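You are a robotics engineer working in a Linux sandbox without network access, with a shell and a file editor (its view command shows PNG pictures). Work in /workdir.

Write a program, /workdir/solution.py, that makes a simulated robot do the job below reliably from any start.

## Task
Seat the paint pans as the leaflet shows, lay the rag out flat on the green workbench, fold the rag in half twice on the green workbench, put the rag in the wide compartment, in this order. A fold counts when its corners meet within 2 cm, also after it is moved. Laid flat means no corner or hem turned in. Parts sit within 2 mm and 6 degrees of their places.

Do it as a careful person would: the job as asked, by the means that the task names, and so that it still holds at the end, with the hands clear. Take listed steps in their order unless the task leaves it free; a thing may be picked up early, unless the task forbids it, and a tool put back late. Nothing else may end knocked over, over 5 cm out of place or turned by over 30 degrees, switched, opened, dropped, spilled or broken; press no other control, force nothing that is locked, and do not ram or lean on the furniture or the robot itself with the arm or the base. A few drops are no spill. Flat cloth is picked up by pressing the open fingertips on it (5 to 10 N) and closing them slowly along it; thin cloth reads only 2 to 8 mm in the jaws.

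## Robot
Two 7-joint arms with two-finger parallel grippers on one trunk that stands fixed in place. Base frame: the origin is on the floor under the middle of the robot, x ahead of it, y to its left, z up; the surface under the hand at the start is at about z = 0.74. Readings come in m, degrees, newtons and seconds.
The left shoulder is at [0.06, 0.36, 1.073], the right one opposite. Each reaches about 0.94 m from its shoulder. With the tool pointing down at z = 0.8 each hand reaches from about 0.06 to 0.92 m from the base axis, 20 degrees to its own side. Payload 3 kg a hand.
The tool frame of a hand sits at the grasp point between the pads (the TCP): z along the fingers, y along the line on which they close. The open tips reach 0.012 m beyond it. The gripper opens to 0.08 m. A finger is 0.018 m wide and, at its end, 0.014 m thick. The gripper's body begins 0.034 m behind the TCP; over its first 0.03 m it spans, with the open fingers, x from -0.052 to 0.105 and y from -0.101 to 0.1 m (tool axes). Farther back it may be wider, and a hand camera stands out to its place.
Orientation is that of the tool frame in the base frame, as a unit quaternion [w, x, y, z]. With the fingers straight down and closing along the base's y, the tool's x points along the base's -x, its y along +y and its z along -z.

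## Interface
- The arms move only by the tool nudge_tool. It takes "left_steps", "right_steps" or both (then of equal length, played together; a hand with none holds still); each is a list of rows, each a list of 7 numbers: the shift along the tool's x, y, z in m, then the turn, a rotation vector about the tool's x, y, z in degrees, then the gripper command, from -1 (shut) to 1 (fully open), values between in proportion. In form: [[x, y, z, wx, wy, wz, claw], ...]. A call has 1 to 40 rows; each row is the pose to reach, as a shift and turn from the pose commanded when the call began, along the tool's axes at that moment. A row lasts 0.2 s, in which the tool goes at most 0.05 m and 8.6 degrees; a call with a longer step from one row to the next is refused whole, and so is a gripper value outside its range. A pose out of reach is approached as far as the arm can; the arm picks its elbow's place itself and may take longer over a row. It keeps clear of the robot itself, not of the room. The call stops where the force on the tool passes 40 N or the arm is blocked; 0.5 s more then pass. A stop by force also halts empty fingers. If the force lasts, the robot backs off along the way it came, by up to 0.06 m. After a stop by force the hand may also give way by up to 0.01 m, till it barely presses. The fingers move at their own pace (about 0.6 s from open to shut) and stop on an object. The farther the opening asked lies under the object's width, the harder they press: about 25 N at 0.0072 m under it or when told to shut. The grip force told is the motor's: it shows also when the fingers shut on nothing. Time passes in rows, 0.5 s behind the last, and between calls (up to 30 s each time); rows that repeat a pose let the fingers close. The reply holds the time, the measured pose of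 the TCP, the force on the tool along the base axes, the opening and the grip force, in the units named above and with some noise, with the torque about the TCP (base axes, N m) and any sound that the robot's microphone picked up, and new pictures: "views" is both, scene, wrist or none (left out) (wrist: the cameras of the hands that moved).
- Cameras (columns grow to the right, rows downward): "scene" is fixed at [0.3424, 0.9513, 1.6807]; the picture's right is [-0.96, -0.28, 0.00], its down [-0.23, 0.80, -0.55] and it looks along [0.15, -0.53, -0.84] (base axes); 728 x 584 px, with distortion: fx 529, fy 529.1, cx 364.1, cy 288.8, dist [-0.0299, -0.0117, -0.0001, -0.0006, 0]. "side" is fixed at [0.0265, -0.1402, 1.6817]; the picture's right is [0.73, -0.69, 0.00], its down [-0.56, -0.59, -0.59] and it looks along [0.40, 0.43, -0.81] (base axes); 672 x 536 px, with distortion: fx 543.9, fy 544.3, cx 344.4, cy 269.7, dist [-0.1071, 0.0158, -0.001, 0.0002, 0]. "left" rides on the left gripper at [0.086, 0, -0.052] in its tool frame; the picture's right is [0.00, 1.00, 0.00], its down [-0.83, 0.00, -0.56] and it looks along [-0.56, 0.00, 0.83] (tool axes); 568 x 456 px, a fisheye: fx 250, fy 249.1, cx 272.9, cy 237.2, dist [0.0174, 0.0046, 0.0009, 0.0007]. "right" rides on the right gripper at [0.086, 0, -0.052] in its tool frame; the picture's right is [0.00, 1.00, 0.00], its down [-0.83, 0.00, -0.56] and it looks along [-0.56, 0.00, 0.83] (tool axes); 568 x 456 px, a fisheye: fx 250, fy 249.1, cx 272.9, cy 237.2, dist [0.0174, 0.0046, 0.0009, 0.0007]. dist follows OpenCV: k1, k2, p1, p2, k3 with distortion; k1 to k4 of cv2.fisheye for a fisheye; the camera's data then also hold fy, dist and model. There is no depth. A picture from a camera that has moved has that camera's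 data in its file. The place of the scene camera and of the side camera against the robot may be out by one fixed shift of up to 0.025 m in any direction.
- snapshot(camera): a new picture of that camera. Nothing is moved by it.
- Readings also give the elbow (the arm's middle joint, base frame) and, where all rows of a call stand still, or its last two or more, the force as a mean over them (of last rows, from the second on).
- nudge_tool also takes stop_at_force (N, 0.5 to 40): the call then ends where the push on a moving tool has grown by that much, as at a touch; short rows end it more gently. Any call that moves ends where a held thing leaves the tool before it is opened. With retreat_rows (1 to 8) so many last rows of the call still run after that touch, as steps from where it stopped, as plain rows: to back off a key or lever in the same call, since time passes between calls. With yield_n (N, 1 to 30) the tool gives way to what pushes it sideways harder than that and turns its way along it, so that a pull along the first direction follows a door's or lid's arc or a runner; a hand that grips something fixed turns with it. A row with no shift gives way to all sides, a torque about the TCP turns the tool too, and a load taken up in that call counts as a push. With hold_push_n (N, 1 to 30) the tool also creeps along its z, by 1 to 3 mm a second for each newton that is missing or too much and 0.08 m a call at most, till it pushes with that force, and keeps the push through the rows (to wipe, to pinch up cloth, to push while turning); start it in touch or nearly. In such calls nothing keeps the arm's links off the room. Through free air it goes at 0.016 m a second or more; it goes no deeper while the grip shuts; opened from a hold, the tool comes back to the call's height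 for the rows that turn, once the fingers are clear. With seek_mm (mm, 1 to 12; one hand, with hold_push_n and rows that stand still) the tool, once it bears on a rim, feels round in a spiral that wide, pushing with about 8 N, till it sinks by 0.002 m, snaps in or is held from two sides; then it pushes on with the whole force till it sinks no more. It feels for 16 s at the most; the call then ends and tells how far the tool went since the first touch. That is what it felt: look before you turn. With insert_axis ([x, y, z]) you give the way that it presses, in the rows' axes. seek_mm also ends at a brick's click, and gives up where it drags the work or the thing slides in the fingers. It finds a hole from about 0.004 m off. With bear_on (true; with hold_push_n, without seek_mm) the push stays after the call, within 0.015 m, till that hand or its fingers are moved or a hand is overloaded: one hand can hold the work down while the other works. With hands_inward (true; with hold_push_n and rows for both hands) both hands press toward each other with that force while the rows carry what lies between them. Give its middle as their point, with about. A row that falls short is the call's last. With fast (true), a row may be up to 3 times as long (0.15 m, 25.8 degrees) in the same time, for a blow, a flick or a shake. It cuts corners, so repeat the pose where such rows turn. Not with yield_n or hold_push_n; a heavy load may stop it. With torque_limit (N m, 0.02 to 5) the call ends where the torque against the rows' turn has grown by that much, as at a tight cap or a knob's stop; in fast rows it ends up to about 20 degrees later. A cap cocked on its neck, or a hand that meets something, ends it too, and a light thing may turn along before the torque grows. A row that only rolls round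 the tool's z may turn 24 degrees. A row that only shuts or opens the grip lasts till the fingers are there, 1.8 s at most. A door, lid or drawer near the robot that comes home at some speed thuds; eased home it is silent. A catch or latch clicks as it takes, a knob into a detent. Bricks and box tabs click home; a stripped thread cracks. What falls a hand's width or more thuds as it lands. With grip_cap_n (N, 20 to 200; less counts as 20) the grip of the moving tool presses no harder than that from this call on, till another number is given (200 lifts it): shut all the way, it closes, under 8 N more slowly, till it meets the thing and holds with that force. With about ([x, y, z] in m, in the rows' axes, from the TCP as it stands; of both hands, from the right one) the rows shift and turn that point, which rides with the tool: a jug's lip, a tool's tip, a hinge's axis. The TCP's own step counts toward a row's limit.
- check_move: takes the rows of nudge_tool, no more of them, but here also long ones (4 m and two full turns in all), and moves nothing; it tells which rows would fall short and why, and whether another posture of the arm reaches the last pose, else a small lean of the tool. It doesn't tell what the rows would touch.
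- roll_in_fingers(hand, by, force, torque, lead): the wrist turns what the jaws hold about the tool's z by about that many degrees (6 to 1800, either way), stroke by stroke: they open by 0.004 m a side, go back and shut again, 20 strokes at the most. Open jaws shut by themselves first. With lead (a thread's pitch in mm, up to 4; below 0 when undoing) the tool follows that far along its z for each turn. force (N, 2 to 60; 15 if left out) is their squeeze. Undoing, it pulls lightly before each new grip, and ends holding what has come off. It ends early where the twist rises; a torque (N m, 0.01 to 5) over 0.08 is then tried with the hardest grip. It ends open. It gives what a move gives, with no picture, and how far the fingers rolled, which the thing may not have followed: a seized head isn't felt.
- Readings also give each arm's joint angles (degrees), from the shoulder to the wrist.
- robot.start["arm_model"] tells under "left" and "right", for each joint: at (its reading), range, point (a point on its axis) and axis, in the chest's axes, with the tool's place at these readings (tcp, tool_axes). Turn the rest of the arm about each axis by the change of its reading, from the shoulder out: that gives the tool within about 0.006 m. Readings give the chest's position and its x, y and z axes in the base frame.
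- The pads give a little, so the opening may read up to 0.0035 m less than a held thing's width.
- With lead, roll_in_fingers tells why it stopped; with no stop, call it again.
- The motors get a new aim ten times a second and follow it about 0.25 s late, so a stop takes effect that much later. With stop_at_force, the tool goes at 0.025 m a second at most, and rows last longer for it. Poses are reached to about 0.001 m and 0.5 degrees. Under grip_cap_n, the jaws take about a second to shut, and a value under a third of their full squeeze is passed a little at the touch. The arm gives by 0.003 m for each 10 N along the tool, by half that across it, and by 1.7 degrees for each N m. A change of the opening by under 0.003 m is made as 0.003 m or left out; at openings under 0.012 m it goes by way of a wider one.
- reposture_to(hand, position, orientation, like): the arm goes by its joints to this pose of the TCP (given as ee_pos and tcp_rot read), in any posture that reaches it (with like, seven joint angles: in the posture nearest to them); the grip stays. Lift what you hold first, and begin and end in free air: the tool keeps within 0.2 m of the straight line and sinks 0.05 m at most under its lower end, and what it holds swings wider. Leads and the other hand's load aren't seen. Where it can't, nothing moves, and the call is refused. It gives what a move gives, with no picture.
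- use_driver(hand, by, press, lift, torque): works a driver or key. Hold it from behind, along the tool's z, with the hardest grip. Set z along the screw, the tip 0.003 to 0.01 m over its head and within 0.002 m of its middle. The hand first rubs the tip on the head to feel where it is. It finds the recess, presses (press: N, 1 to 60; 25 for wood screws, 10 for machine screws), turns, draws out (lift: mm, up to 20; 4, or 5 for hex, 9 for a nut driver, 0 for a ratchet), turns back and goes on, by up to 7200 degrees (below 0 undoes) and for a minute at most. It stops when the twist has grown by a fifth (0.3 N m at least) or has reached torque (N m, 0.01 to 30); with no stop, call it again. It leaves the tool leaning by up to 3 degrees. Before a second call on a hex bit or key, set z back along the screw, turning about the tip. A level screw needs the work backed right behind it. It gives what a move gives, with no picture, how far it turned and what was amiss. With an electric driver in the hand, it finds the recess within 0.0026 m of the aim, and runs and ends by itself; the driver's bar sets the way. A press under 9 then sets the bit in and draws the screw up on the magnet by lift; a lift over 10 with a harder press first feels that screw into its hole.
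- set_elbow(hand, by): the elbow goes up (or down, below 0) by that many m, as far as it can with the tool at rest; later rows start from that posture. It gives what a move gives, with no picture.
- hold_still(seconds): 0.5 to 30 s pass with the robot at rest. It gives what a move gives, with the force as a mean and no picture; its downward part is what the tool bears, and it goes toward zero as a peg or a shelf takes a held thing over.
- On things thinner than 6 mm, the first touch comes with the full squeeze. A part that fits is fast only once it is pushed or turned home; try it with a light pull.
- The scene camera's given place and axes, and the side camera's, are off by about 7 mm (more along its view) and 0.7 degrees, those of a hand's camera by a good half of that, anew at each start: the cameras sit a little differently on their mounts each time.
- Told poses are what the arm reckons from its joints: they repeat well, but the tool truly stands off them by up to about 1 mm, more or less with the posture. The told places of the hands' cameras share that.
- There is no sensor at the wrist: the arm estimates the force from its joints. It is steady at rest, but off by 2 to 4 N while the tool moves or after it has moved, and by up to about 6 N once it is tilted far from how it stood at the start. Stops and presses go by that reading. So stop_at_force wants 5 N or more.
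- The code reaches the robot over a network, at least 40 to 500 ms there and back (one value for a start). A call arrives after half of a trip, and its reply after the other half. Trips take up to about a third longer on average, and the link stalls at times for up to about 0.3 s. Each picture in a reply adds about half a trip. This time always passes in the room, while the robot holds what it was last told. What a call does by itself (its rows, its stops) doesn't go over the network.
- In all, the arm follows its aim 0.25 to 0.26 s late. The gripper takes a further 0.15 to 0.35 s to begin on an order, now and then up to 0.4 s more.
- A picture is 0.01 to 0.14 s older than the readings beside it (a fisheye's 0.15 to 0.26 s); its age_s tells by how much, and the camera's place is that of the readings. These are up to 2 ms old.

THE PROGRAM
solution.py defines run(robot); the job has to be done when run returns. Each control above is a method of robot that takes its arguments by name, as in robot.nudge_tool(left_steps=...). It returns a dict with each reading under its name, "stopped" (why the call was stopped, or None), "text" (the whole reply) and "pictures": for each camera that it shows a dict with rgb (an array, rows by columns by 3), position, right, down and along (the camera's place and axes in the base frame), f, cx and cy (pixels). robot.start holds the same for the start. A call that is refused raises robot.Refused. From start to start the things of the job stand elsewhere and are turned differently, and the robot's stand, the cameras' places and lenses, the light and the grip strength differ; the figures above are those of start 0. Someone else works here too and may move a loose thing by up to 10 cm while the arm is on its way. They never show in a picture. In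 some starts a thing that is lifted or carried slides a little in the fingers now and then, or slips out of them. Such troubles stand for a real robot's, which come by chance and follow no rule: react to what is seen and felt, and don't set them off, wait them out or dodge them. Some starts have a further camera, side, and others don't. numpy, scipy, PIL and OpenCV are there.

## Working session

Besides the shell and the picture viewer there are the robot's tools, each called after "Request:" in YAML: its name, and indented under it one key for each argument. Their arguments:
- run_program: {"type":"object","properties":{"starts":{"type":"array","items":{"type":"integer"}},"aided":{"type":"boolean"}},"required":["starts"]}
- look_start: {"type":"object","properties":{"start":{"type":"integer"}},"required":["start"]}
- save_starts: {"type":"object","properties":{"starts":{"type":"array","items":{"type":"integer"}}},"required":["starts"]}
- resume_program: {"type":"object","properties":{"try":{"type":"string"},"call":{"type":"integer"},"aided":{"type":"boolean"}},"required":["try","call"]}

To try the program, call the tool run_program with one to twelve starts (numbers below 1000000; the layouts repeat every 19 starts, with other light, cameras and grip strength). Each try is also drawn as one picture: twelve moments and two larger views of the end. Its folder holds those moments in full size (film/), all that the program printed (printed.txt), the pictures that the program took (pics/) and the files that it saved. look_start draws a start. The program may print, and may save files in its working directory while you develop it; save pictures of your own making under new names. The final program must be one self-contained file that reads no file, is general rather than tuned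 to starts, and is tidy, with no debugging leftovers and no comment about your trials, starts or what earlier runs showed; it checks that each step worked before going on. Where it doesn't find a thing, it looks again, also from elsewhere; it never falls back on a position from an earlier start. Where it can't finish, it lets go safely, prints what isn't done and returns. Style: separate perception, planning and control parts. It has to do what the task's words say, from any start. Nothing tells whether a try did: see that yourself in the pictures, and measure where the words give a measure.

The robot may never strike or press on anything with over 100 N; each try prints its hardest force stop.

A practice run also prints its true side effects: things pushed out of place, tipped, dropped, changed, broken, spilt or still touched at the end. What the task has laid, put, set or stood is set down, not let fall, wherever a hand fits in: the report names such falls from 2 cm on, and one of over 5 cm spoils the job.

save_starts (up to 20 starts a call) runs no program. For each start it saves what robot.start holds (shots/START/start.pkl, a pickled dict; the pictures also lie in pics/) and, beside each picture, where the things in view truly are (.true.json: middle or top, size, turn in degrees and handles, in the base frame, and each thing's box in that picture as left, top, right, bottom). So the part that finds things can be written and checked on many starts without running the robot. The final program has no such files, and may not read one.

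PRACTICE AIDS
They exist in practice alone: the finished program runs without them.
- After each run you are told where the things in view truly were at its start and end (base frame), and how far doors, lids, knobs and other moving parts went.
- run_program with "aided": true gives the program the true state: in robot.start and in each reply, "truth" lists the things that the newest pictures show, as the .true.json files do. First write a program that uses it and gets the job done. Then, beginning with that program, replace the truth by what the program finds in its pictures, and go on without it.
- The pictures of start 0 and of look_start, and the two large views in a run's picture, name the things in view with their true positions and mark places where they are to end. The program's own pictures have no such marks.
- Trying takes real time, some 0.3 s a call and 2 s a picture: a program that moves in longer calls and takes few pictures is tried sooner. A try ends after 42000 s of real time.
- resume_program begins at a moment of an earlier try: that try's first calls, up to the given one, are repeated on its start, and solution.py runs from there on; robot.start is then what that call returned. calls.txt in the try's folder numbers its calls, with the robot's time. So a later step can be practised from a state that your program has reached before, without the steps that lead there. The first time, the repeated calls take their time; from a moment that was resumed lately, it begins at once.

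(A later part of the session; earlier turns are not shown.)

View /workdir/v/a.png

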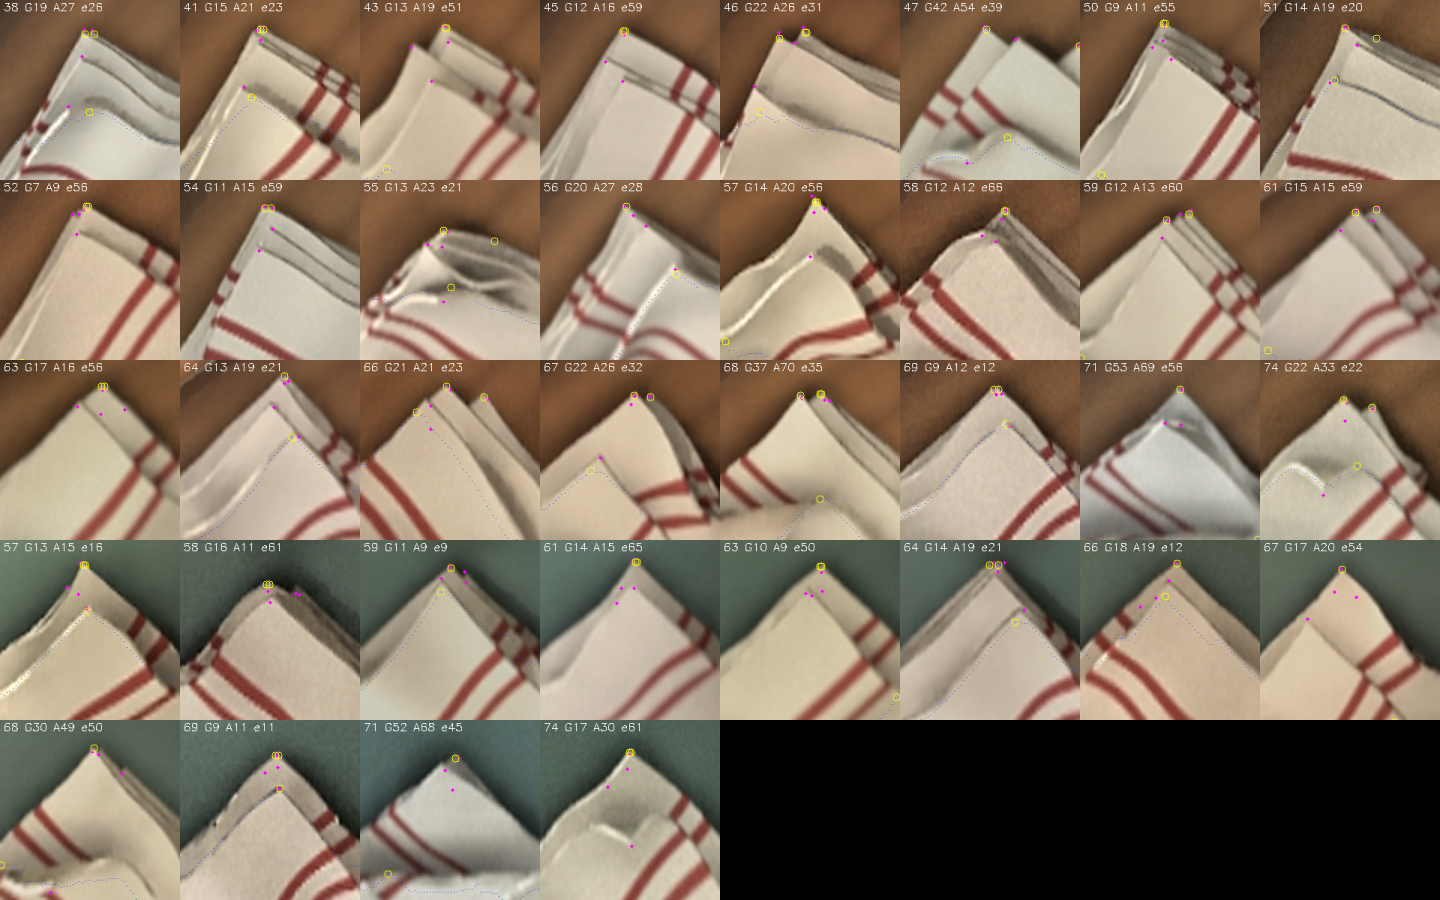

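```bash
cd /workdir && ls src dev && wc -l src/* && cat build.sh && cat src/f_tips.py
```

```text
dev:
b1.py
base0.py
cal_test.py
cam0.py
chain.py
close.py
curl.py
curl_test.py
dbg.py
e1.py
e2.py
e3.py
ears.py
flat_data.py
fold1.py
full.py
hooks_pan.py
hooks_rag.py
layers.py
lib.py
p1.py
p2.py
plan_test.py
q1.py
q2.py
q3.py
q4.py
q5.py
r1.py
r2.py
ragdraw.py
seq.py
seq2.py
src_048
src_before_q
stages.py
states.py
strips.py
t1.py
t2.py
t3.py
tips_test.py
u1.py
u2.py
u3.py
u4.py
x1.py
x2.py
x3.py
x4.py
x_common.py
x_fold.py
x_q.py

src:
a_head.py
b_geometry.py
c_view.py
d_paint.py
e_rag.py
f_tips.py
g_plan_paint.py
h_plan_rag.py
i_plan_fold.py
k_arms.py
m_pans.py
n_rag.py
o_rag_work.py
z_job.py
    56 src/a_head.py
   125 src/b_geometry.py
    86 src/c_view.py
   231 src/d_paint.py
   228 src/e_rag.py
    62 src/f_tips.py
   166 src/g_plan_paint.py
   281 src/h_plan_rag.py
   179 src/i_plan_fold.py
   118 src/k_arms.py
   293 src/m_pans.py
   193 src/n_rag.py
   213 src/o_rag_work.py
    40 src/z_job.py
  2271 total
#!/bin/bash
# ./build.sh            -> final solution.py ;  ./build.sh dev/x.py -> with dev hooks
cd /workdir; if [ -z "$1" ]; then cat src/*.py > solution.py; else cat src/*.py dev/dbg.py "$@" > solution.py; fi; python -c "import ast;ast.parse(open('solution.py').read())"


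class Tips:
    """The corner of the folded rag where its tips meet, as a close picture shows it on the ground.

    The corner's frame has its x along the diagonal, into the rag. Seen aslant from outside, a raised
    tip seems to lie farther in, so that its height adds to the gap.
    """

    STEP = 0.0005

    def __init__(self, view, corner):
        self.spots = Grid([0.025, 0.0], np.array([0.045, 0.03]), 0.0, self.STEP).points()
        image = view.colours(corner.to_base(self.spots))
        smooth = cv2.GaussianBlur(image, (0, 0), 1.0)
        inner = self.spots[..., 0] > 0.045
        tint = np.linalg.norm(hues(smooth) - np.median(hues(smooth)[inner], axis=0), axis=-1)
        cloth = ((tint < 0.03) & (smooth[..., 0] > 0.5 * np.median(smooth[inner, 0]))).astype(np.uint8)
        cloth = cv2.morphologyEx(cv2.morphologyEx(cloth, cv2.MORPH_OPEN, disc(2)), cv2.MORPH_CLOSE, disc(8))
        cloth = np.logical_or.accumulate(largest_patch(cloth > 0) | inner)
        marks = cv2.morphologyEx((cloth & (tint > TINT)).astype(np.uint8), cv2.MORPH_OPEN, disc(1))
        edges = self._edges(np.log(image.sum(-1) + 20), cloth & (cv2.dilate(marks, disc(MARK_R)) == 0), inner)
        edges[~cloth] = -1.0
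        edges[cloth.argmax(0), np.arange(cloth.shape[1])] = 1.0
        self.outline, self.border = (self.spots[rows, np.arange(len(rows)), :2] for rows in (cloth.argmax(0), self._innermost(edges)))
        self.dbg = image, edges

    @property
    def points(self):
        """The top layer's tip, and those of the layers that jut out from under it."""
        return np.array([line[(line @ toward(angle)).argmin()] for line, angle in ((self.border, 0), (self.outline, -22), (self.outline, 0), (self.outline, 22))])

    @property
    def gap(self):
        return float(np.linalg.norm(self.points[:, None] - self.points, axis=-1).max())

    @staticmethod
    def _edges(level, plain, inner):
        """From 0 to 1, how surely a thin edge runs through each cell of plain cloth."""
        weights = plain.astype(np.float32)
        fine = weights * (level - cv2.GaussianBlur(level * weights, (0, 0), SIG) / (cv2.GaussianBlur(weights, (0, 0), SIG) + 1e-6))
        strokes = [cv2.line(np.zeros((13, 13), np.float32), (0, 6 - rise), (12, 6 + rise), 1 / 13) for rise in (-6, -3, 0, 3, 6)]
        strength = np.max([abs(cv2.filter2D(cv2.GaussianBlur(fine, (0, 0), 0.7), -1, stroke)) for stroke in strokes], axis=0)
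        least = max(EDGE_T, NOISE * np.median(strength[inner & plain]))
        return np.minimum(1.0, 1.3 * strength / np.maximum(least, ndimage.maximum_filter1d(strength, 9, axis=0))) ** 2

    @staticmethod
    def _innermost(edges):
        """The row in each column of the innermost unbroken line of edges across the raster."""
        gains = edges + MU * np.arange(len(edges))[:, None]
        steps, totals, moves = np.arange(-3, 4), gains[:, 0], []
        for column in gains.T[1:]:
            options = np.array([np.roll(totals, -step) - BEND * max(0, abs(step) - 1) for step in steps])
            totals = options.max(0) + column
            moves.append(steps[options.argmax(0)])
        rows = [totals.argmax()]
        for move in moves[::-1]:
            rows.append((rows[-1] + move[rows[-1]]) % len(edges))
        return rows[::-1]


EDGE_T, NOISE, MU, BEND, TINT, MARK_R, SIG = 0.008, 4.0, 0.008, 0.3, 0.025, 4, 2.0
```

```bash
cd /workdir && cat src/o_rag_work.py
```

```text
# ======================================================================================
# Control: laying out, folding and stowing the rag
# ======================================================================================

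class RagWork(RagHands):
    """Opens the rag out on the bench, folds it twice and lays it in the wide compartment."""

    MOST_STEPS, MOST_MENDS = 70, 10
    # Where the bench's right-hand edge is used, counted from its front.
    CORNER_SITE, STRIP_SITE, PAD_SITE = 0.25, 0.19, 0.125

    # Opening the rag out.

    def lay_flat(self):
        """Works on the rag till it lies flat. Gives it, and the way in which it was last drawn out."""
        progress, mends = Progress(), 0
        for _ in range(self.MOST_STEPS):
            cloth = self.look()
            mends += 1
            if is_flat(cloth):
                curled = curled_corners(cloth, self.view_from(self.over(self.spot + 0.22 * self.bench.frame.axes[:, 1])))
                if not curled or mends > self.MOST_MENDS:
                    return cloth, progress.drawn
                self.uncurl(cloth, curled)
            elif turned_corners(cloth) and mends <= self.MOST_MENDS:
                self.turn_out(cloth, turned_corners(cloth))
            else:
                self.lay_anew(cloth, progress)
                mends = 0
        raise Unfinished("the rag does not lie flat")

    def lay_anew(self, cloth, progress):
        """Takes the rag up and draws it out over the bench."""
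        pinch = plan_opening(cloth, progress, self.arms.shoulders, self.obstacles, self.touch_height())
        if pinch is None:
            raise Unfinished("the rag lies out of reach")
        if self.pinch(pinch.poses):
            progress.note_lay(cloth, pinch, self.lay_by_both(pinch) if len(pinch.poses) == 2 else self.lay_by_one(pinch))
        else:
            progress.missed += [pose.position for hand, pose in pinch.poses.items() if hand not in self.holding()]
            self.let_go()

    def guard_corner(self, cloth, corner, jut):
        """Turns the rag toward having a corner jut over the edge. Once it does, sets the right hand's fingers just
        over it and the left hand's on the rag, and gives the poses in which the left hand draws it back."""
        arms, edge = self.arms, self.bench.edge(self.CORNER_SITE)
        slide, juts = plan_corner_slide(cloth.middle, corner, jut, edge, self.touch_height())
        self.slide(slide)
        self.spot = slide.goal
        guard, draw = plan_corner_draw(jut, edge, self.touch_height())
        if not juts or not self.press({"right": guard, **draw.poses}):
            return []
        arms.slide("right", arms.pose("right").position + UP * 0.004)
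        return draw.path(arms.pose("left"))

    def draw(self, path):
        self.arms.grip(["left"], None, rows=4, hold_push_n=12)
        self.arms.go("left", *path, rest=1, hold_push_n=12)

    def turn_out(self, cloth, corners):
        """Unfolds a turned-in corner by drawing it through between the edge and the fingers."""
        corner = min(corners, key=lambda corner: corner[1])
        path = self.guard_corner(cloth, corner, float(np.clip(2 * cloth.gaps([corner])[0], 0.036, 0.06)))
        if path:
            self.draw(path)
            self.rise(SIDES, 0.07)

    def uncurl(self, cloth, corners):
        """Takes the curl out of a corner by bending it down over the edge in two places."""
        path = self.guard_corner(cloth, min(corners, key=lambda corner: corner[1]), CURL_JUT)
        if path:
            for stretch in (path[:2], path[2:]):
                self.arms.go("right", *plan_corner_bend(self.bench.edge(self.CORNER_SITE)), step=0.008)
                self.draw(stretch)
            self.rise(SIDES, 0.07)

    def lay_by_one(self, pinch):
        """Draws the rag out along the bench with the one hand that holds it. Gives the way it was drawn."""
        arms = self.arms
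        for hand in self.holding():
            self.rise(pinch.poses, max(0.0, self.bench.z + self.SAFE_HEIGHT - arms.pose(hand).position[2]))
            self.part_hands()
            self.make_room(hand)
            path, forward = plan_lone_lay(hand, pinch, arms.shoulders[hand], replace(self.bench.frame, origin=self.home))
            raised = arms.pose(hand).blend(path[0], 0.3).at(path[0].position[2])
            if self.carry({hand: [raised, path[0]]}, step=0.03, rest=5) and self.carry({hand: path[1:]}, step=0.018):
                self.spread([hand], forward)
                self.spot = self.home
                return forward
        self.let_go()
        return np.zeros(2)

    def lay_by_both(self, pinch):
        """Hangs the rag from both hands and draws it out, free edge first. Gives the way it was drawn."""
        stations = HEM_LAY if pinch.is_hem else LONG_LAY
        taken = Hold.of({hand: self.arms.pose(hand) for hand in pinch.poses})
        way = 1 if pinch.outward @ toward(taken.angle) > 0 else -1
        hanging = replace(taken, middle=self.home + UP * stations[0][1], angle=self.board.yaw)
        lifted = taken.at(self.bench.z + 0.27)
        if not (self.rise(pinch.poses, 0.05) and self.carry(paths_of([lifted] + lifted.swung_to(hanging)), step=0.03)):
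            return self.lay_by_one(pinch)
        half = self.tauten(hanging, RAG_SIDE / 2 - SETBACK if pinch.is_hem else 0.16)
        holds = replace(hanging, half=half, splay=0.0 if half > 0.07 else taken.splay).laying(stations, way, self.bench.z)
        if len(self.holding()) < 2 or not self.carry(paths_of(holds[:1]), step=0.025, rest=5):
            return self.lay_by_one(pinch)
        if not self.carry(paths_of(holds[1:]), step=0.015):
            self.arms.follow(paths_of(holds[-1:]), step=0.015)
        self.spread(pinch.poses, way * toward(hanging.angle))
        self.spot = self.home
        return way * toward(hanging.angle)

    def tauten(self, hold, most):
        """Draws the hands apart till the cloth between them is straight. Gives half of their distance."""
        if hold.half > most - 0.008:
            return hold.half
        if self.arms.follow(paths_of([replace(hold, half=most - 0.003)]), step=0.005, stop_at_force=6):
            return most - 0.003
        return length(self.arms.pose("left").position - self.arms.pose("right").position) / 2 - 0.003

    # Folding.

    def fold_once(self, cloth, drawn):
        """Halves the flat rag. Gives the strip, and 1 if its fold lies toward the back of the bench or -1 if toward the front."""
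        taken, way = plan_first_fold(cloth, drawn, self.touch_height())
        forward = way * toward(self.board.yaw)
        self.spot = self.home + at_height(0.04 * forward, 0.0)
        holds = replace(taken, middle=self.spot, angle=self.board.yaw).laying(FOLD_LAY, way, self.bench.z)
        lifted = taken.at(holds[0].middle[2])
        if not (self.pinch(taken.poses(0.05)) and self.carry(paths_of([lifted]), step=0.015)
                and self.carry(paths_of(lifted.swung_to(holds[0])), step=0.02, rest=5) and self.carry(paths_of(holds[1:]), step=0.015)):
            raise Setback("the rag is not folded")
        self.release(SIDES, forward)
        strip = self.look(2)
        if not has_shape(strip, RAG_SIDE, HALF_SIDE, 0.012):
            raise Setback("the first fold is not true")
        return strip, way

    def fold_again(self, strip, way):
        """Turns the right-hand end of the strip over onto the other. Gives the pad, and the heading of its four corners."""
        arms, edge = self.arms, self.bench.edge(self.STRIP_SITE)
        span = np.sort(side_lengths(strip.quad()))[2:].mean()
        for _ in range(5):
            line = strip_line(strip, way, edge)
            slide = plan_strip_slide(line, way, edge, self.touch_height(2))
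            if slide is not None:
                self.slide(slide)
                self.spot = edge.to_base([STRIP_OFFSET * way, HALF_SIDE, 0.0])
            else:
                grasp = EdgeGrasp("right", on_edge(line, edge))
                self.travel({"left": self.over(line.origin, 0.33)})
                if self.take(grasp, 2):
                    break
            strip = self.look(2)
        else:
            raise Setback("the rag is not folded a second time")
        band = grasp.frame.moved([0.0, HALF_SIDE, 0.0])
        far_end = HALF_SIDE + Cloth(arms.look("left"), self.bench, 2).reach(band)
        self.travel({"left": self.aside("left", 0.5)})
        if not self.carry({"right": grasp.arc(far_end, span, -STRIP_DRIFT * way)}, step=0.012, rest=2):
            raise Setback("the rag is not folded a second time")
        self.release(["right"], grasp.frame.axes[:2, 1])
        self.spot = band.to_base([STRIP_OFFSET * way, far_end - 1.5 * HALF_SIDE, 0.0])
        corner_heading, pad = grasp.frame.yaw + 90 + 45 * way, self.look(4, 0.3)
        self.tamp([max(pad.quad(), key=lambda corner: corner @ toward(corner_heading))], pad.middle, 4)
        pad = self.look(4, 0.3)
        if not has_shape(pad, HALF_SIDE, HALF_SIDE, 0.012):
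            raise Setback("the second fold is not true")
        return pad, corner_heading

    # Stowing.

    def take_corners(self, pad, corner_heading):
        """Takes the pad into the left hand by its four corners, which holds them together."""
        edge = self.bench.edge(self.PAD_SITE)
        self.travel({"right": self.aside("right", 0.75)})
        for _ in range(5):
            diagonal = pad_diagonal(pad, corner_heading)
            slide = plan_pad_slide(diagonal, edge, self.arms.shoulders["left"], self.touch_height(6))
            if slide is not None:
                self.slide(slide)
                self.spot, corner_heading = slide.goal, edge.yaw - 90
            elif self.take(plan_corner_grasp(on_edge(diagonal, edge), self.arms.shoulders["left"]), 4):
                return
            pad = self.look(4, 0.3)
        raise Setback("the folded rag could not be taken up")

    def stow(self, tray):
        """Lays the held pad into the wide compartment."""
        taken, path = self.arms.pose("left"), plan_stow(tray)
        hanging = Pose(taken.position + self.bench.frame.axes @ [0.0, 0.1, 0.27], taken.yaw)
        lift = [taken.shifted(UP * 0.03), taken.blend(hanging, 0.5).shifted([0.0, -0.02, 0.02]), hanging]
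        if (self.carry({"left": lift}, step=0.018, rest=3) and self.carry({"left": path[:1]}, step=0.03, rest=6)
                and self.carry({"left": path[1:]}, step=0.012, rest=1)):
            self.release(["left"], unit(path[-1].lean))
        floor = compartment(tray)
        pad = Cloth(self.view_from(self.over(floor.frame.origin, 0.3)), floor, 4, paleness)
        if pad.outline is None or not has_shape(pad, HALF_SIDE, HALF_SIDE, 0.02):
            raise Setback("the rag does not lie folded in the compartment")

    def fetch(self, tray, hue):
        """Takes the rag back onto the bench if it lies in the box."""
        for _ in range(4):
            view = self.view_from(self.over(tray.to_base([0.03, 0.12, 0.0])))
            spot = max(fetching_spots(tray), key=lambda spot: cover(view, spot, hue))
            if cover(view, spot, hue) < 0.4:
                return
            pose = Pose(at_height(spot, spot[2] - self.bench.z + self.touch_height(4)), tray.yaw, opening=0.06)
            if self.pinch({"left": pose}):
                self.lay_by_one(Pinch({"left": pose}, tray.axes[:2, 1], 0.0))
            else:
                self.let_go()
```

```bash
cd /workdir && cat src/a_head.py src/z_job.py src/n_rag.py src/k_arms.py
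```

```text
"""Seats the paint pans, then lays out, folds and stows the rag.

Parts: geometry, perception, planning, control, and the job that ties them together.
Lengths are in metres, angles in degrees, and places in the base frame unless said otherwise.
"""
from dataclasses import dataclass, replace
from itertools import permutations, product, takewhile

import cv2
import numpy as np
from scipy import ndimage
from scipy.optimize import least_squares, linear_sum_assignment
from scipy.spatial.transform import Rotation

# The robot.
SIDES = {"left": 1, "right": -1}
BENCH_GUESS = 0.74
MAX_OPENING = 0.08
TIP_REACH = 0.012
WRIST_LENGTH = 0.207
FINGER_WIDTH = 0.018
FINGER_PROFILE = ((0.0, 0.014), (0.015, 0.014), (0.031, 0.026), (0.046, 0.026))  # height, thickness
BODY_SPANS = (((-0.052, 0.035), (-0.101, 0.101)), ((0.035, 0.105), (-0.045, 0.045)))  # x, y
CAMERA_PLACE = np.array([0.086, 0.0, -0.052])
CAMERA_AXIS = np.array([-0.563, 0.0, 0.826])

# A pan, in a frame on the middle of its top face with x along its length.
PAN_SIZE = np.array([0.046, 0.028, 0.014])
PAINT_HALF = np.array([0.02125, 0.0123])

# The paint set, in the frame of the tray: on its top face, amid the swatches, x toward the leaflet.
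# Each well lies behind the swatch of its colour; they are listed in the leaflet's order.
SWATCH_HALF = np.array([0.0061, 0.0128])
SWATCHES = np.array([[x, 0.034 * k, 0.0] for x in (0.051, -0.051) for k in range(-2, 3)])
WELLS = SWATCHES + [0.0348, 0.0001, 0.0]
WELL_HALF = np.array([0.0236, 0.0146])
TRAY_LOW, TRAY_HIGH = np.array([-0.084, -0.089]), np.array([0.144, 0.089])
BENCH_LEVEL, BOARD_LEVEL, FLOOR_LEVEL, RIM_LEVEL = -0.0205, -0.0115, -0.0055, 0.0125
COMPARTMENT_MIDDLE = np.array([0.030, 0.2105, FLOOR_LEVEL])
COMPARTMENT_HALF = np.array([0.113, 0.112])
BOARD = (np.array([-0.227, -0.1325, BENCH_LEVEL]), np.array([0.163, 0.3675, BOARD_LEVEL]))
BOX = (np.array([-0.0925, -0.0975, BOARD_LEVEL]), np.array([0.1525, 0.3325, RIM_LEVEL]))
LEAFLET = (np.array([0.205, -0.17, BENCH_LEVEL]), np.array([0.45, 0.39, 0.2]))
RAIL_WIDTH, RAIL_LEVEL, WALL = 0.012, 0.0005, 0.009

# The rag.
RAG_SIDE = 0.315
SQUEEZED_LAYER, PRESSED_LAYER, LOOSE_LAYER = 0.0011, 0.00125, 0.002


class Unfinished(Exception):
    """A step could not be done."""


class Setback(Exception):
    """The rag has come out of shape or out of the fingers, and has to be laid out anew."""


# ======================================================================================
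# The job
# ======================================================================================

def put_rag_away(rag, pans):
    """Lays the rag flat, folds it twice and stows it; begins again where one of these goes wrong."""
    rag.locate_bench()
    carried = None
    for _ in range(6):
        try:
            if carried:
                rag.fetch(pans.sight_tray(), carried.hue)
                carried = None
            strip, way = rag.fold_once(*rag.lay_flat())
            pad, corner_heading = rag.fold_again(strip, way)
            tray = pans.sight_tray()
            rag.take_corners(pad, corner_heading)
            carried = pad
            rag.stow(tray)
            return
        except Setback as setback:
            reason = str(setback)
            rag.let_go()
    raise Unfinished(reason)


def run(robot):
    arms = Arms(robot)
    pans, rag = PanWork(arms, "left"), None
    try:
        arms.go("right", Pose(arms.shoulders["right"] + [0.39, 0.16, -0.05], 0.0))
        pans.run()
        rag = RagWork(arms, pans.board)
        put_rag_away(rag, pans)
        print("The pans are seated, and the rag lies folded in the wide compartment.")
    except (Unfinished, robot.Refused) as trouble:
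        (rag or pans).let_go()
        print(f"Not done: {trouble}." + ("" if rag else " The rag has not been laid out, folded or stowed."))


# ======================================================================================
# Control: seeing and handling the rag
# ======================================================================================

class RagHands:
    """The looks, moves and grips of which the work on the rag is made."""

    SAFE_HEIGHT = 0.15
    LEAST_HOLD = 0.0008
    PUSH, GRIP = 7, 60

    def __init__(self, arms, board):
        self.arms, self.board = arms, board
        self.obstacles = [Block(board, *pair) for pair in (BOARD, BOX, LEAFLET)]
        self.bench = None
        self.home = None
        self.spot = None

    # Moving and looking.

    def travel(self, goals):
        """Takes empty hands to their poses by way of a height that clears the rag."""
        paths, safe = {}, self.board.origin[2] + BENCH_LEVEL + self.SAFE_HEIGHT
        for hand, goal in goals.items():
            if self.arms.is_wound(hand):
                self.arms.unwind(hand, self.aside(hand))
            now = self.arms.pose(hand)
            paths[hand] = [now.at(max(now.position[2], safe)), goal.at(max(goal.position[2], safe)), goal]
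        self.arms.follow(paths, rest=2)
        return all(self.arms.is_at(hand, goal) for hand, goal in goals.items())

    def wide_holds(self, poses):
        """The holds that swing both hands, well apart and facing each other, from square on to over these poses."""
        near = Hold.of(poses)
        wide = replace(near, half=max(near.half, 0.125), splay=0.0).at(self.bench.z + self.SAFE_HEIGHT)
        square = replace(wide, angle=wide.angle - np.sign(wide.angle) * max(0.0, abs(wide.angle) - 20))
        return [square] + square.swung_to(wide)

    def approach(self, poses):
        """Brings one hand or both to just over their poses. Tells whether they got there."""
        hovers = {hand: pose.shifted(UP * 0.07) for hand, pose in poses.items()}
        if len(poses) == 1:
            self.make_room(*poses)
            return self.travel(hovers)
        holds = self.wide_holds(poses)
        if self.travel(holds[0].poses(poses["left"].opening)):
            self.arms.follow({hand: path + [hovers[hand]] for hand, path in paths_of(holds).items()}, rest=2)
        return all(self.arms.is_at(hand, hover) for hand, hover in hovers.items())

    def part_hands(self):
        """Swings hands that stand one behind the other back to their own sides."""
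        poses = {hand: self.arms.pose(hand) for hand in self.arms.shoulders}
        if (poses["left"].position - poses["right"].position)[1] < 0.22:
            self.arms.follow(paths_of(self.wide_holds(poses)[::-1]))

    def aside(self, hand, distance=0.36):
        """A pose in which a hand is out of the other's way and out of its pictures."""
        return Pose(self.board.to_base([-0.1, BOARD[0][1] - 0.25 + distance * SIDES[hand], 0.26]), -30.0 * SIDES[hand])

    def is_aside(self, hand):
        beyond = self.arms.pose(hand).position - self.aside(hand).position
        return beyond[1] * SIDES[hand] > -0.03 and beyond[2] > -0.03

    def make_room(self, hand):
        """Takes the other hand out of this one's way."""
        for other in set(SIDES) - {hand}:
            if not self.is_aside(other):
                self.travel({other: self.aside(other).opened(0.05)})

    def view_from(self, pose):
        self.travel({"left": pose} if self.is_aside("right") else {"left": pose, "right": self.aside("right")})
        return self.arms.look("left")

    def over(self, point, height=0.4):
        """The pose, within the left arm's reach, that best looks down on a point."""
        pose = overhead(point, height)
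        offset = at_height(pose.position - self.arms.shoulders["left"], 0.0)
        return pose.shifted(-max(0.0, length(offset) - 0.69) * unit(offset))

    def locate_bench(self):
        """Finds the free part of the bench, and on it the home for the rag, in easy reach of both arms."""
        for x in (-0.08, 0.05, -0.15):
            view = self.view_from(self.over(self.board.to_base([x, BOARD[0][1] - 0.25, BENCH_LEVEL]), 0.42))
            self.bench = find_bench(view, self.board)
            if self.bench is not None:
                shoulder = self.bench.frame.to_local(self.arms.shoulders["left"])
                self.home = self.spot = self.bench.place(max(shoulder[0] + 0.525, self.bench.low[0] + 0.24), self.bench.low[1] + 0.205)
                return
        raise Unfinished("the free part of the workbench was not found")

    def look(self, layers=1, height=0.4):
        """Sees the whole rag from straight above."""
        elsewhere = iter(([0.0, 0.04, 0.0], [-0.14, 0.04, 0.0], [0.14, 0.04, 0.0]) * 2)
        for _ in range(6):
            pose = self.over(self.spot, height)
            cloth = Cloth(self.view_from(pose), self.bench, layers)
            if cloth.outline is None:
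                self.spot, height = self.home + next(elsewhere), 0.44
                continue
            self.spot = at_height(cloth.middle, self.bench.z)
            if length(self.over(self.spot, height).position - pose.position) < (0.02 if cloth.cut_off else 0.06):
                return cloth
        raise Unfinished("the rag was not found on the workbench")

    # Handling.

    def holding(self):
        return [hand for hand, opening in self.arms.openings.items() if opening == 0 and self.arms.width(hand) > self.LEAST_HOLD]

    def touch_height(self, layers=1):
        """The height of the TCP at which the fingertips are just clear of so many layers."""
        return self.bench.z + TIP_REACH + 0.006 + layers * PRESSED_LAYER

    def press(self, poses):
        """Sets the fingertips on the cloth. Tells whether the hands got there."""
        if not self.approach(poses):
            return False
        self.arms.follow({hand: [pose.shifted(UP * 0.006)] for hand, pose in poses.items()}, step=0.022)
        self.arms.grip(poses, None, rows=9, hold_push_n=self.PUSH)
        return True

    def tamp(self, corners, middle, layers=1):
        """Presses corners down, so that one that stands up is laid outward."""
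        plans = [plan_tamp(corner, unit(middle - corner), self.arms.shoulders, self.touch_height(layers)) for corner in corners]
        for hand, path in sorted(plans, key=lambda plan: plan[0]):
            self.make_room(hand)
            if self.travel({hand: path[0]}):
                self.arms.go(hand, *path[1:], step=0.013)
                self.arms.grip([hand], None, rows=6, hold_push_n=self.PUSH)

    def pinch(self, poses):
        """Presses the open fingers on the cloth and shuts them. Tells whether all hands hold it."""
        if not self.press(poses):
            return False
        self.arms.grip(poses, 0.0, hold_push_n=self.PUSH, grip_cap_n=self.GRIP)
        return set(self.holding()) == set(poses)

    def slide(self, slide):
        """Moves the cloth over the bench under the fingertips, which keeps its layers together."""
        arms = self.arms
        if self.press(slide.poses):
            arms.follow({hand: slide.path(arms.pose(hand)) for hand in slide.poses}, rest=1, hold_push_n=self.PUSH)
        self.rise(slide.poses, 0.07)
        self.part_hands()

    def take(self, grasp, layers):
        """Grips cloth that juts over the edge. Tells whether just its layers are in the fingers, and backs out if not."""
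        arms, hand, way_in = self.arms, grasp.hand, grasp.way_in()
        if not self.travel({hand: way_in[0]}):
            return False
        if arms.go(hand, *way_in[1:3], step=0.012, rest=1) and arms.go(hand, *way_in[3:], step=0.007, rest=1):
            arms.go(hand, *grasp.closing(), rest=2, grip_cap_n=self.GRIP)
            arms.grip([hand], 0.0, rows=4)
            if (layers - 0.5) * SQUEEZED_LAYER < arms.width(hand) < 2 * layers * SQUEEZED_LAYER:
                return True
            arms.go(hand, *grasp.closing()[-3::-1])
        arms.go(hand, *way_in[::-1], step=0.012)
        return False

    def carry(self, paths, **options):
        """Follows the paths with the rag. Tells whether all hands still hold it."""
        self.arms.follow(paths, **options)
        return set(paths) <= set(self.holding())

    def rise(self, hands, height):
        return self.carry({hand: [self.arms.pose(hand).shifted(UP * height)] for hand in hands}, step=0.025)

    def spread(self, hands, forward, opening=0.05, onward=0.02):
        """Lets go on the bench so that the fingers smooth their pleat out toward the free edge."""
        arms = self.arms
        arms.grip(hands, None, rows=6, hold_push_n=5)
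        strokes = [(width / 2, width) for width in np.linspace(0.012, opening, round(opening / 0.006))] + [(opening / 2 + onward, opening)]
        arms.follow({hand: [arms.pose(hand).shifted(at_height(forward * advance, 0.0)).opened(width)
                            for advance, width in strokes] for hand in hands}, step=0.008, rest=2, hold_push_n=5)
        self.rise(hands, 0.08)

    def release(self, hands, forward):
        """Opens the fingers a little while drawing them off the cloth, whose held edge then drops flat."""
        self.arms.follow({hand: [self.arms.pose(hand).shifted(at_height(advance * forward, rise)).opened(opening)
                                 for advance, rise, opening in RELEASE] for hand in hands}, step=0.01)
        self.rise(hands, 0.07)

    def let_go(self):
        """Lowers what the hands still hold onto the bench, opens them and takes them clear."""
        arms, hands = self.arms, list(self.arms.shoulders)
        lowered = {hand: [arms.pose(hand).at(min(arms.pose(hand).position[2], self.bench.z + 0.05))] for hand in self.holding()}
        if lowered:
            arms.follow(lowered, step=0.02)
        arms.grip(hands, 0.05)
        self.rise(hands, 0.06)
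        self.part_hands()


# ======================================================================================
# Control: the arms
# ======================================================================================

class Arms:
    """Moves the hands through poses and keeps the latest readings."""

    ROW_SHIFT, ROW_TURN, CALL_ROWS, CALL_TURN = 0.045, 8.0, 40, 150.0

    def __init__(self, robot):
        self.robot = robot
        self.reading = robot.start
        self.yaws = {"left": 0.0, "right": 0.0}
        self.openings = {hand: min(self.width(hand), MAX_OPENING) for hand in self.yaws}
        self.mounts = {hand: Mount() for hand in self.yaws}
        chest = Frame(np.array(robot.start["chest position"]), np.array(robot.start["chest axes"]).T)
        self.shoulders = {hand: chest.to_base(robot.start["arm_model"][hand]["point"][0]) for hand in self.yaws}

    def pose(self, hand):
        w, x, y, z = self.reading[hand + "_tcp_rot"]
        frame = Frame(np.array(self.reading[hand + "_ee_pos"], float), Rotation.from_quat([x, y, z, w]).as_matrix())
        return Pose.of(frame, self.yaws[hand])

    def width(self, hand):
        return self.reading[hand + "_gripper_width"]

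    def look(self, hand):
        return View(self.robot.snapshot(camera=hand)["pictures"][hand], self.mounts[hand])

    def is_at(self, hand, pose, distance=0.006, angle=3.0):
        now = self.pose(hand)
        return length(now.position - pose.position) < distance and self._angle(now, pose) < angle

    def go(self, hand, *path, **options):
        return self.follow({hand: path}, **options)

    def follow(self, paths, step=ROW_SHIFT, rest=0, **options):
        """Takes each hand along its poses, all in step, then rests for so many rows.

        Gives False if the robot stopped on the way or fell short of it.
        """
        hands = list(paths)
        stations = list(zip(*paths.values()))
        stations += stations[-1:] * rest
        while stations:
            starts = [self.pose(hand) for hand in hands]
            rows = self._rows(starts, stations, step)
            turns = [max(map(self._angle, starts, row)) for row in rows[:self.CALL_ROWS]]
            count = next((k for k, turn in enumerate(turns) if turn > self.CALL_TURN), len(turns))
            steps = {hand + "_steps": [self._encode(hand, start, row[k]) for row in rows[:count]]
                     for k, (hand, start) in enumerate(zip(hands, starts))}
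            self.reading = self.robot.nudge_tool(**steps, **options)
            for hand, start, end in zip(hands, starts, rows[count - 1]):
                self.yaws[hand] = (start.yaw + end.yaw) / 2
                self.yaws[hand] = self.pose(hand).yaw
            short = any(length(self.pose(hand).position - end.position) > 0.03 for hand, end in zip(hands, rows[count - 1]))
            if self.reading["stopped"] or short:
                return False
            stations = rows[count:]
        return True

    def grip(self, hands, opening, rows=2, **options):
        """Sets the opening while the hands stand still."""
        return self.follow({hand: [self.pose(hand).opened(opening)] * rows for hand in hands}, **options)

    def slide(self, hand, position, **options):
        """Shifts a hand without turning it, which is the most exact way to move it."""
        return self.go(hand, replace(self.pose(hand), position=position), **options)

    def is_wound(self, hand):
        """Whether the shoulder or the forearm has twisted far round."""
        joints = self.reading[hand + "_joint angles"]
        return abs(joints[2]) > 85 or abs(joints[4]) > 110

    def unwind(self, hand, pose):
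        """Goes by the joints to a pose in free air, with the elbow up and the arm untwisted."""
        now = self.pose(hand)
        self.go(hand, now.shifted(at_height(0.3 * (pose.position - now.position), 0.0)).at(pose.position[2]))
        mirror = 1 if hand == "left" else -1
        azimuth = heading(pose.position - self.shoulders[hand])
        x, y, z, w = map(float, Rotation.from_matrix(pose.frame.axes).as_quat())
        like = [-mirror * azimuth, 5.0, 0.0, 140.0, 0.0, 35.0, float(mirror * (pose.yaw - azimuth))]
        try:
            self.reading = self.robot.reposture_to(hand=hand, position=[*map(float, pose.position)],
                                                   orientation=[w, x, y, z], like=like)
        except self.robot.Refused:
            return
        self.yaws[hand] = pose.yaw

    def _rows(self, starts, stations, step):
        rows = []
        for ends in stations:
            count = max(max(length(b.position - a.position) / step, self._sweep(a, b) / self.ROW_TURN)
                        for a, b in zip(starts, ends))
            count = max(1, int(np.ceil(count - 1e-6)))
            rows += [[a.blend(b, k / count) for a, b in zip(starts, ends)] for k in range(1, count + 1)]
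            starts = ends
        return rows

    def _encode(self, hand, start, pose):
        if pose.opening is not None:
            self.openings[hand] = float(np.clip(pose.opening, 0.0, MAX_OPENING))
        change = start.frame.inverse().carrying(pose.frame)
        turn = Rotation.from_matrix(change.axes).as_rotvec(degrees=True)
        return [*map(float, change.origin), *map(float, turn), 2 * self.openings[hand] / MAX_OPENING - 1]

    @staticmethod
    def _sweep(a, b):
        """No less than the angle through which a hand turns on its way between two poses."""
        leaning = np.radians(max(length(a.lean), length(b.lean)))
        bend, twist = length(np.subtract(b.lean, a.lean)), abs(b.yaw - a.yaw)
        return float(np.sqrt(bend ** 2 + twist ** 2 + bend * twist * leaning))

    @staticmethod
    def _angle(a, b):
        return float(np.degrees(Rotation.from_matrix(a.frame.axes.T @ b.frame.axes).magnitude()))
```

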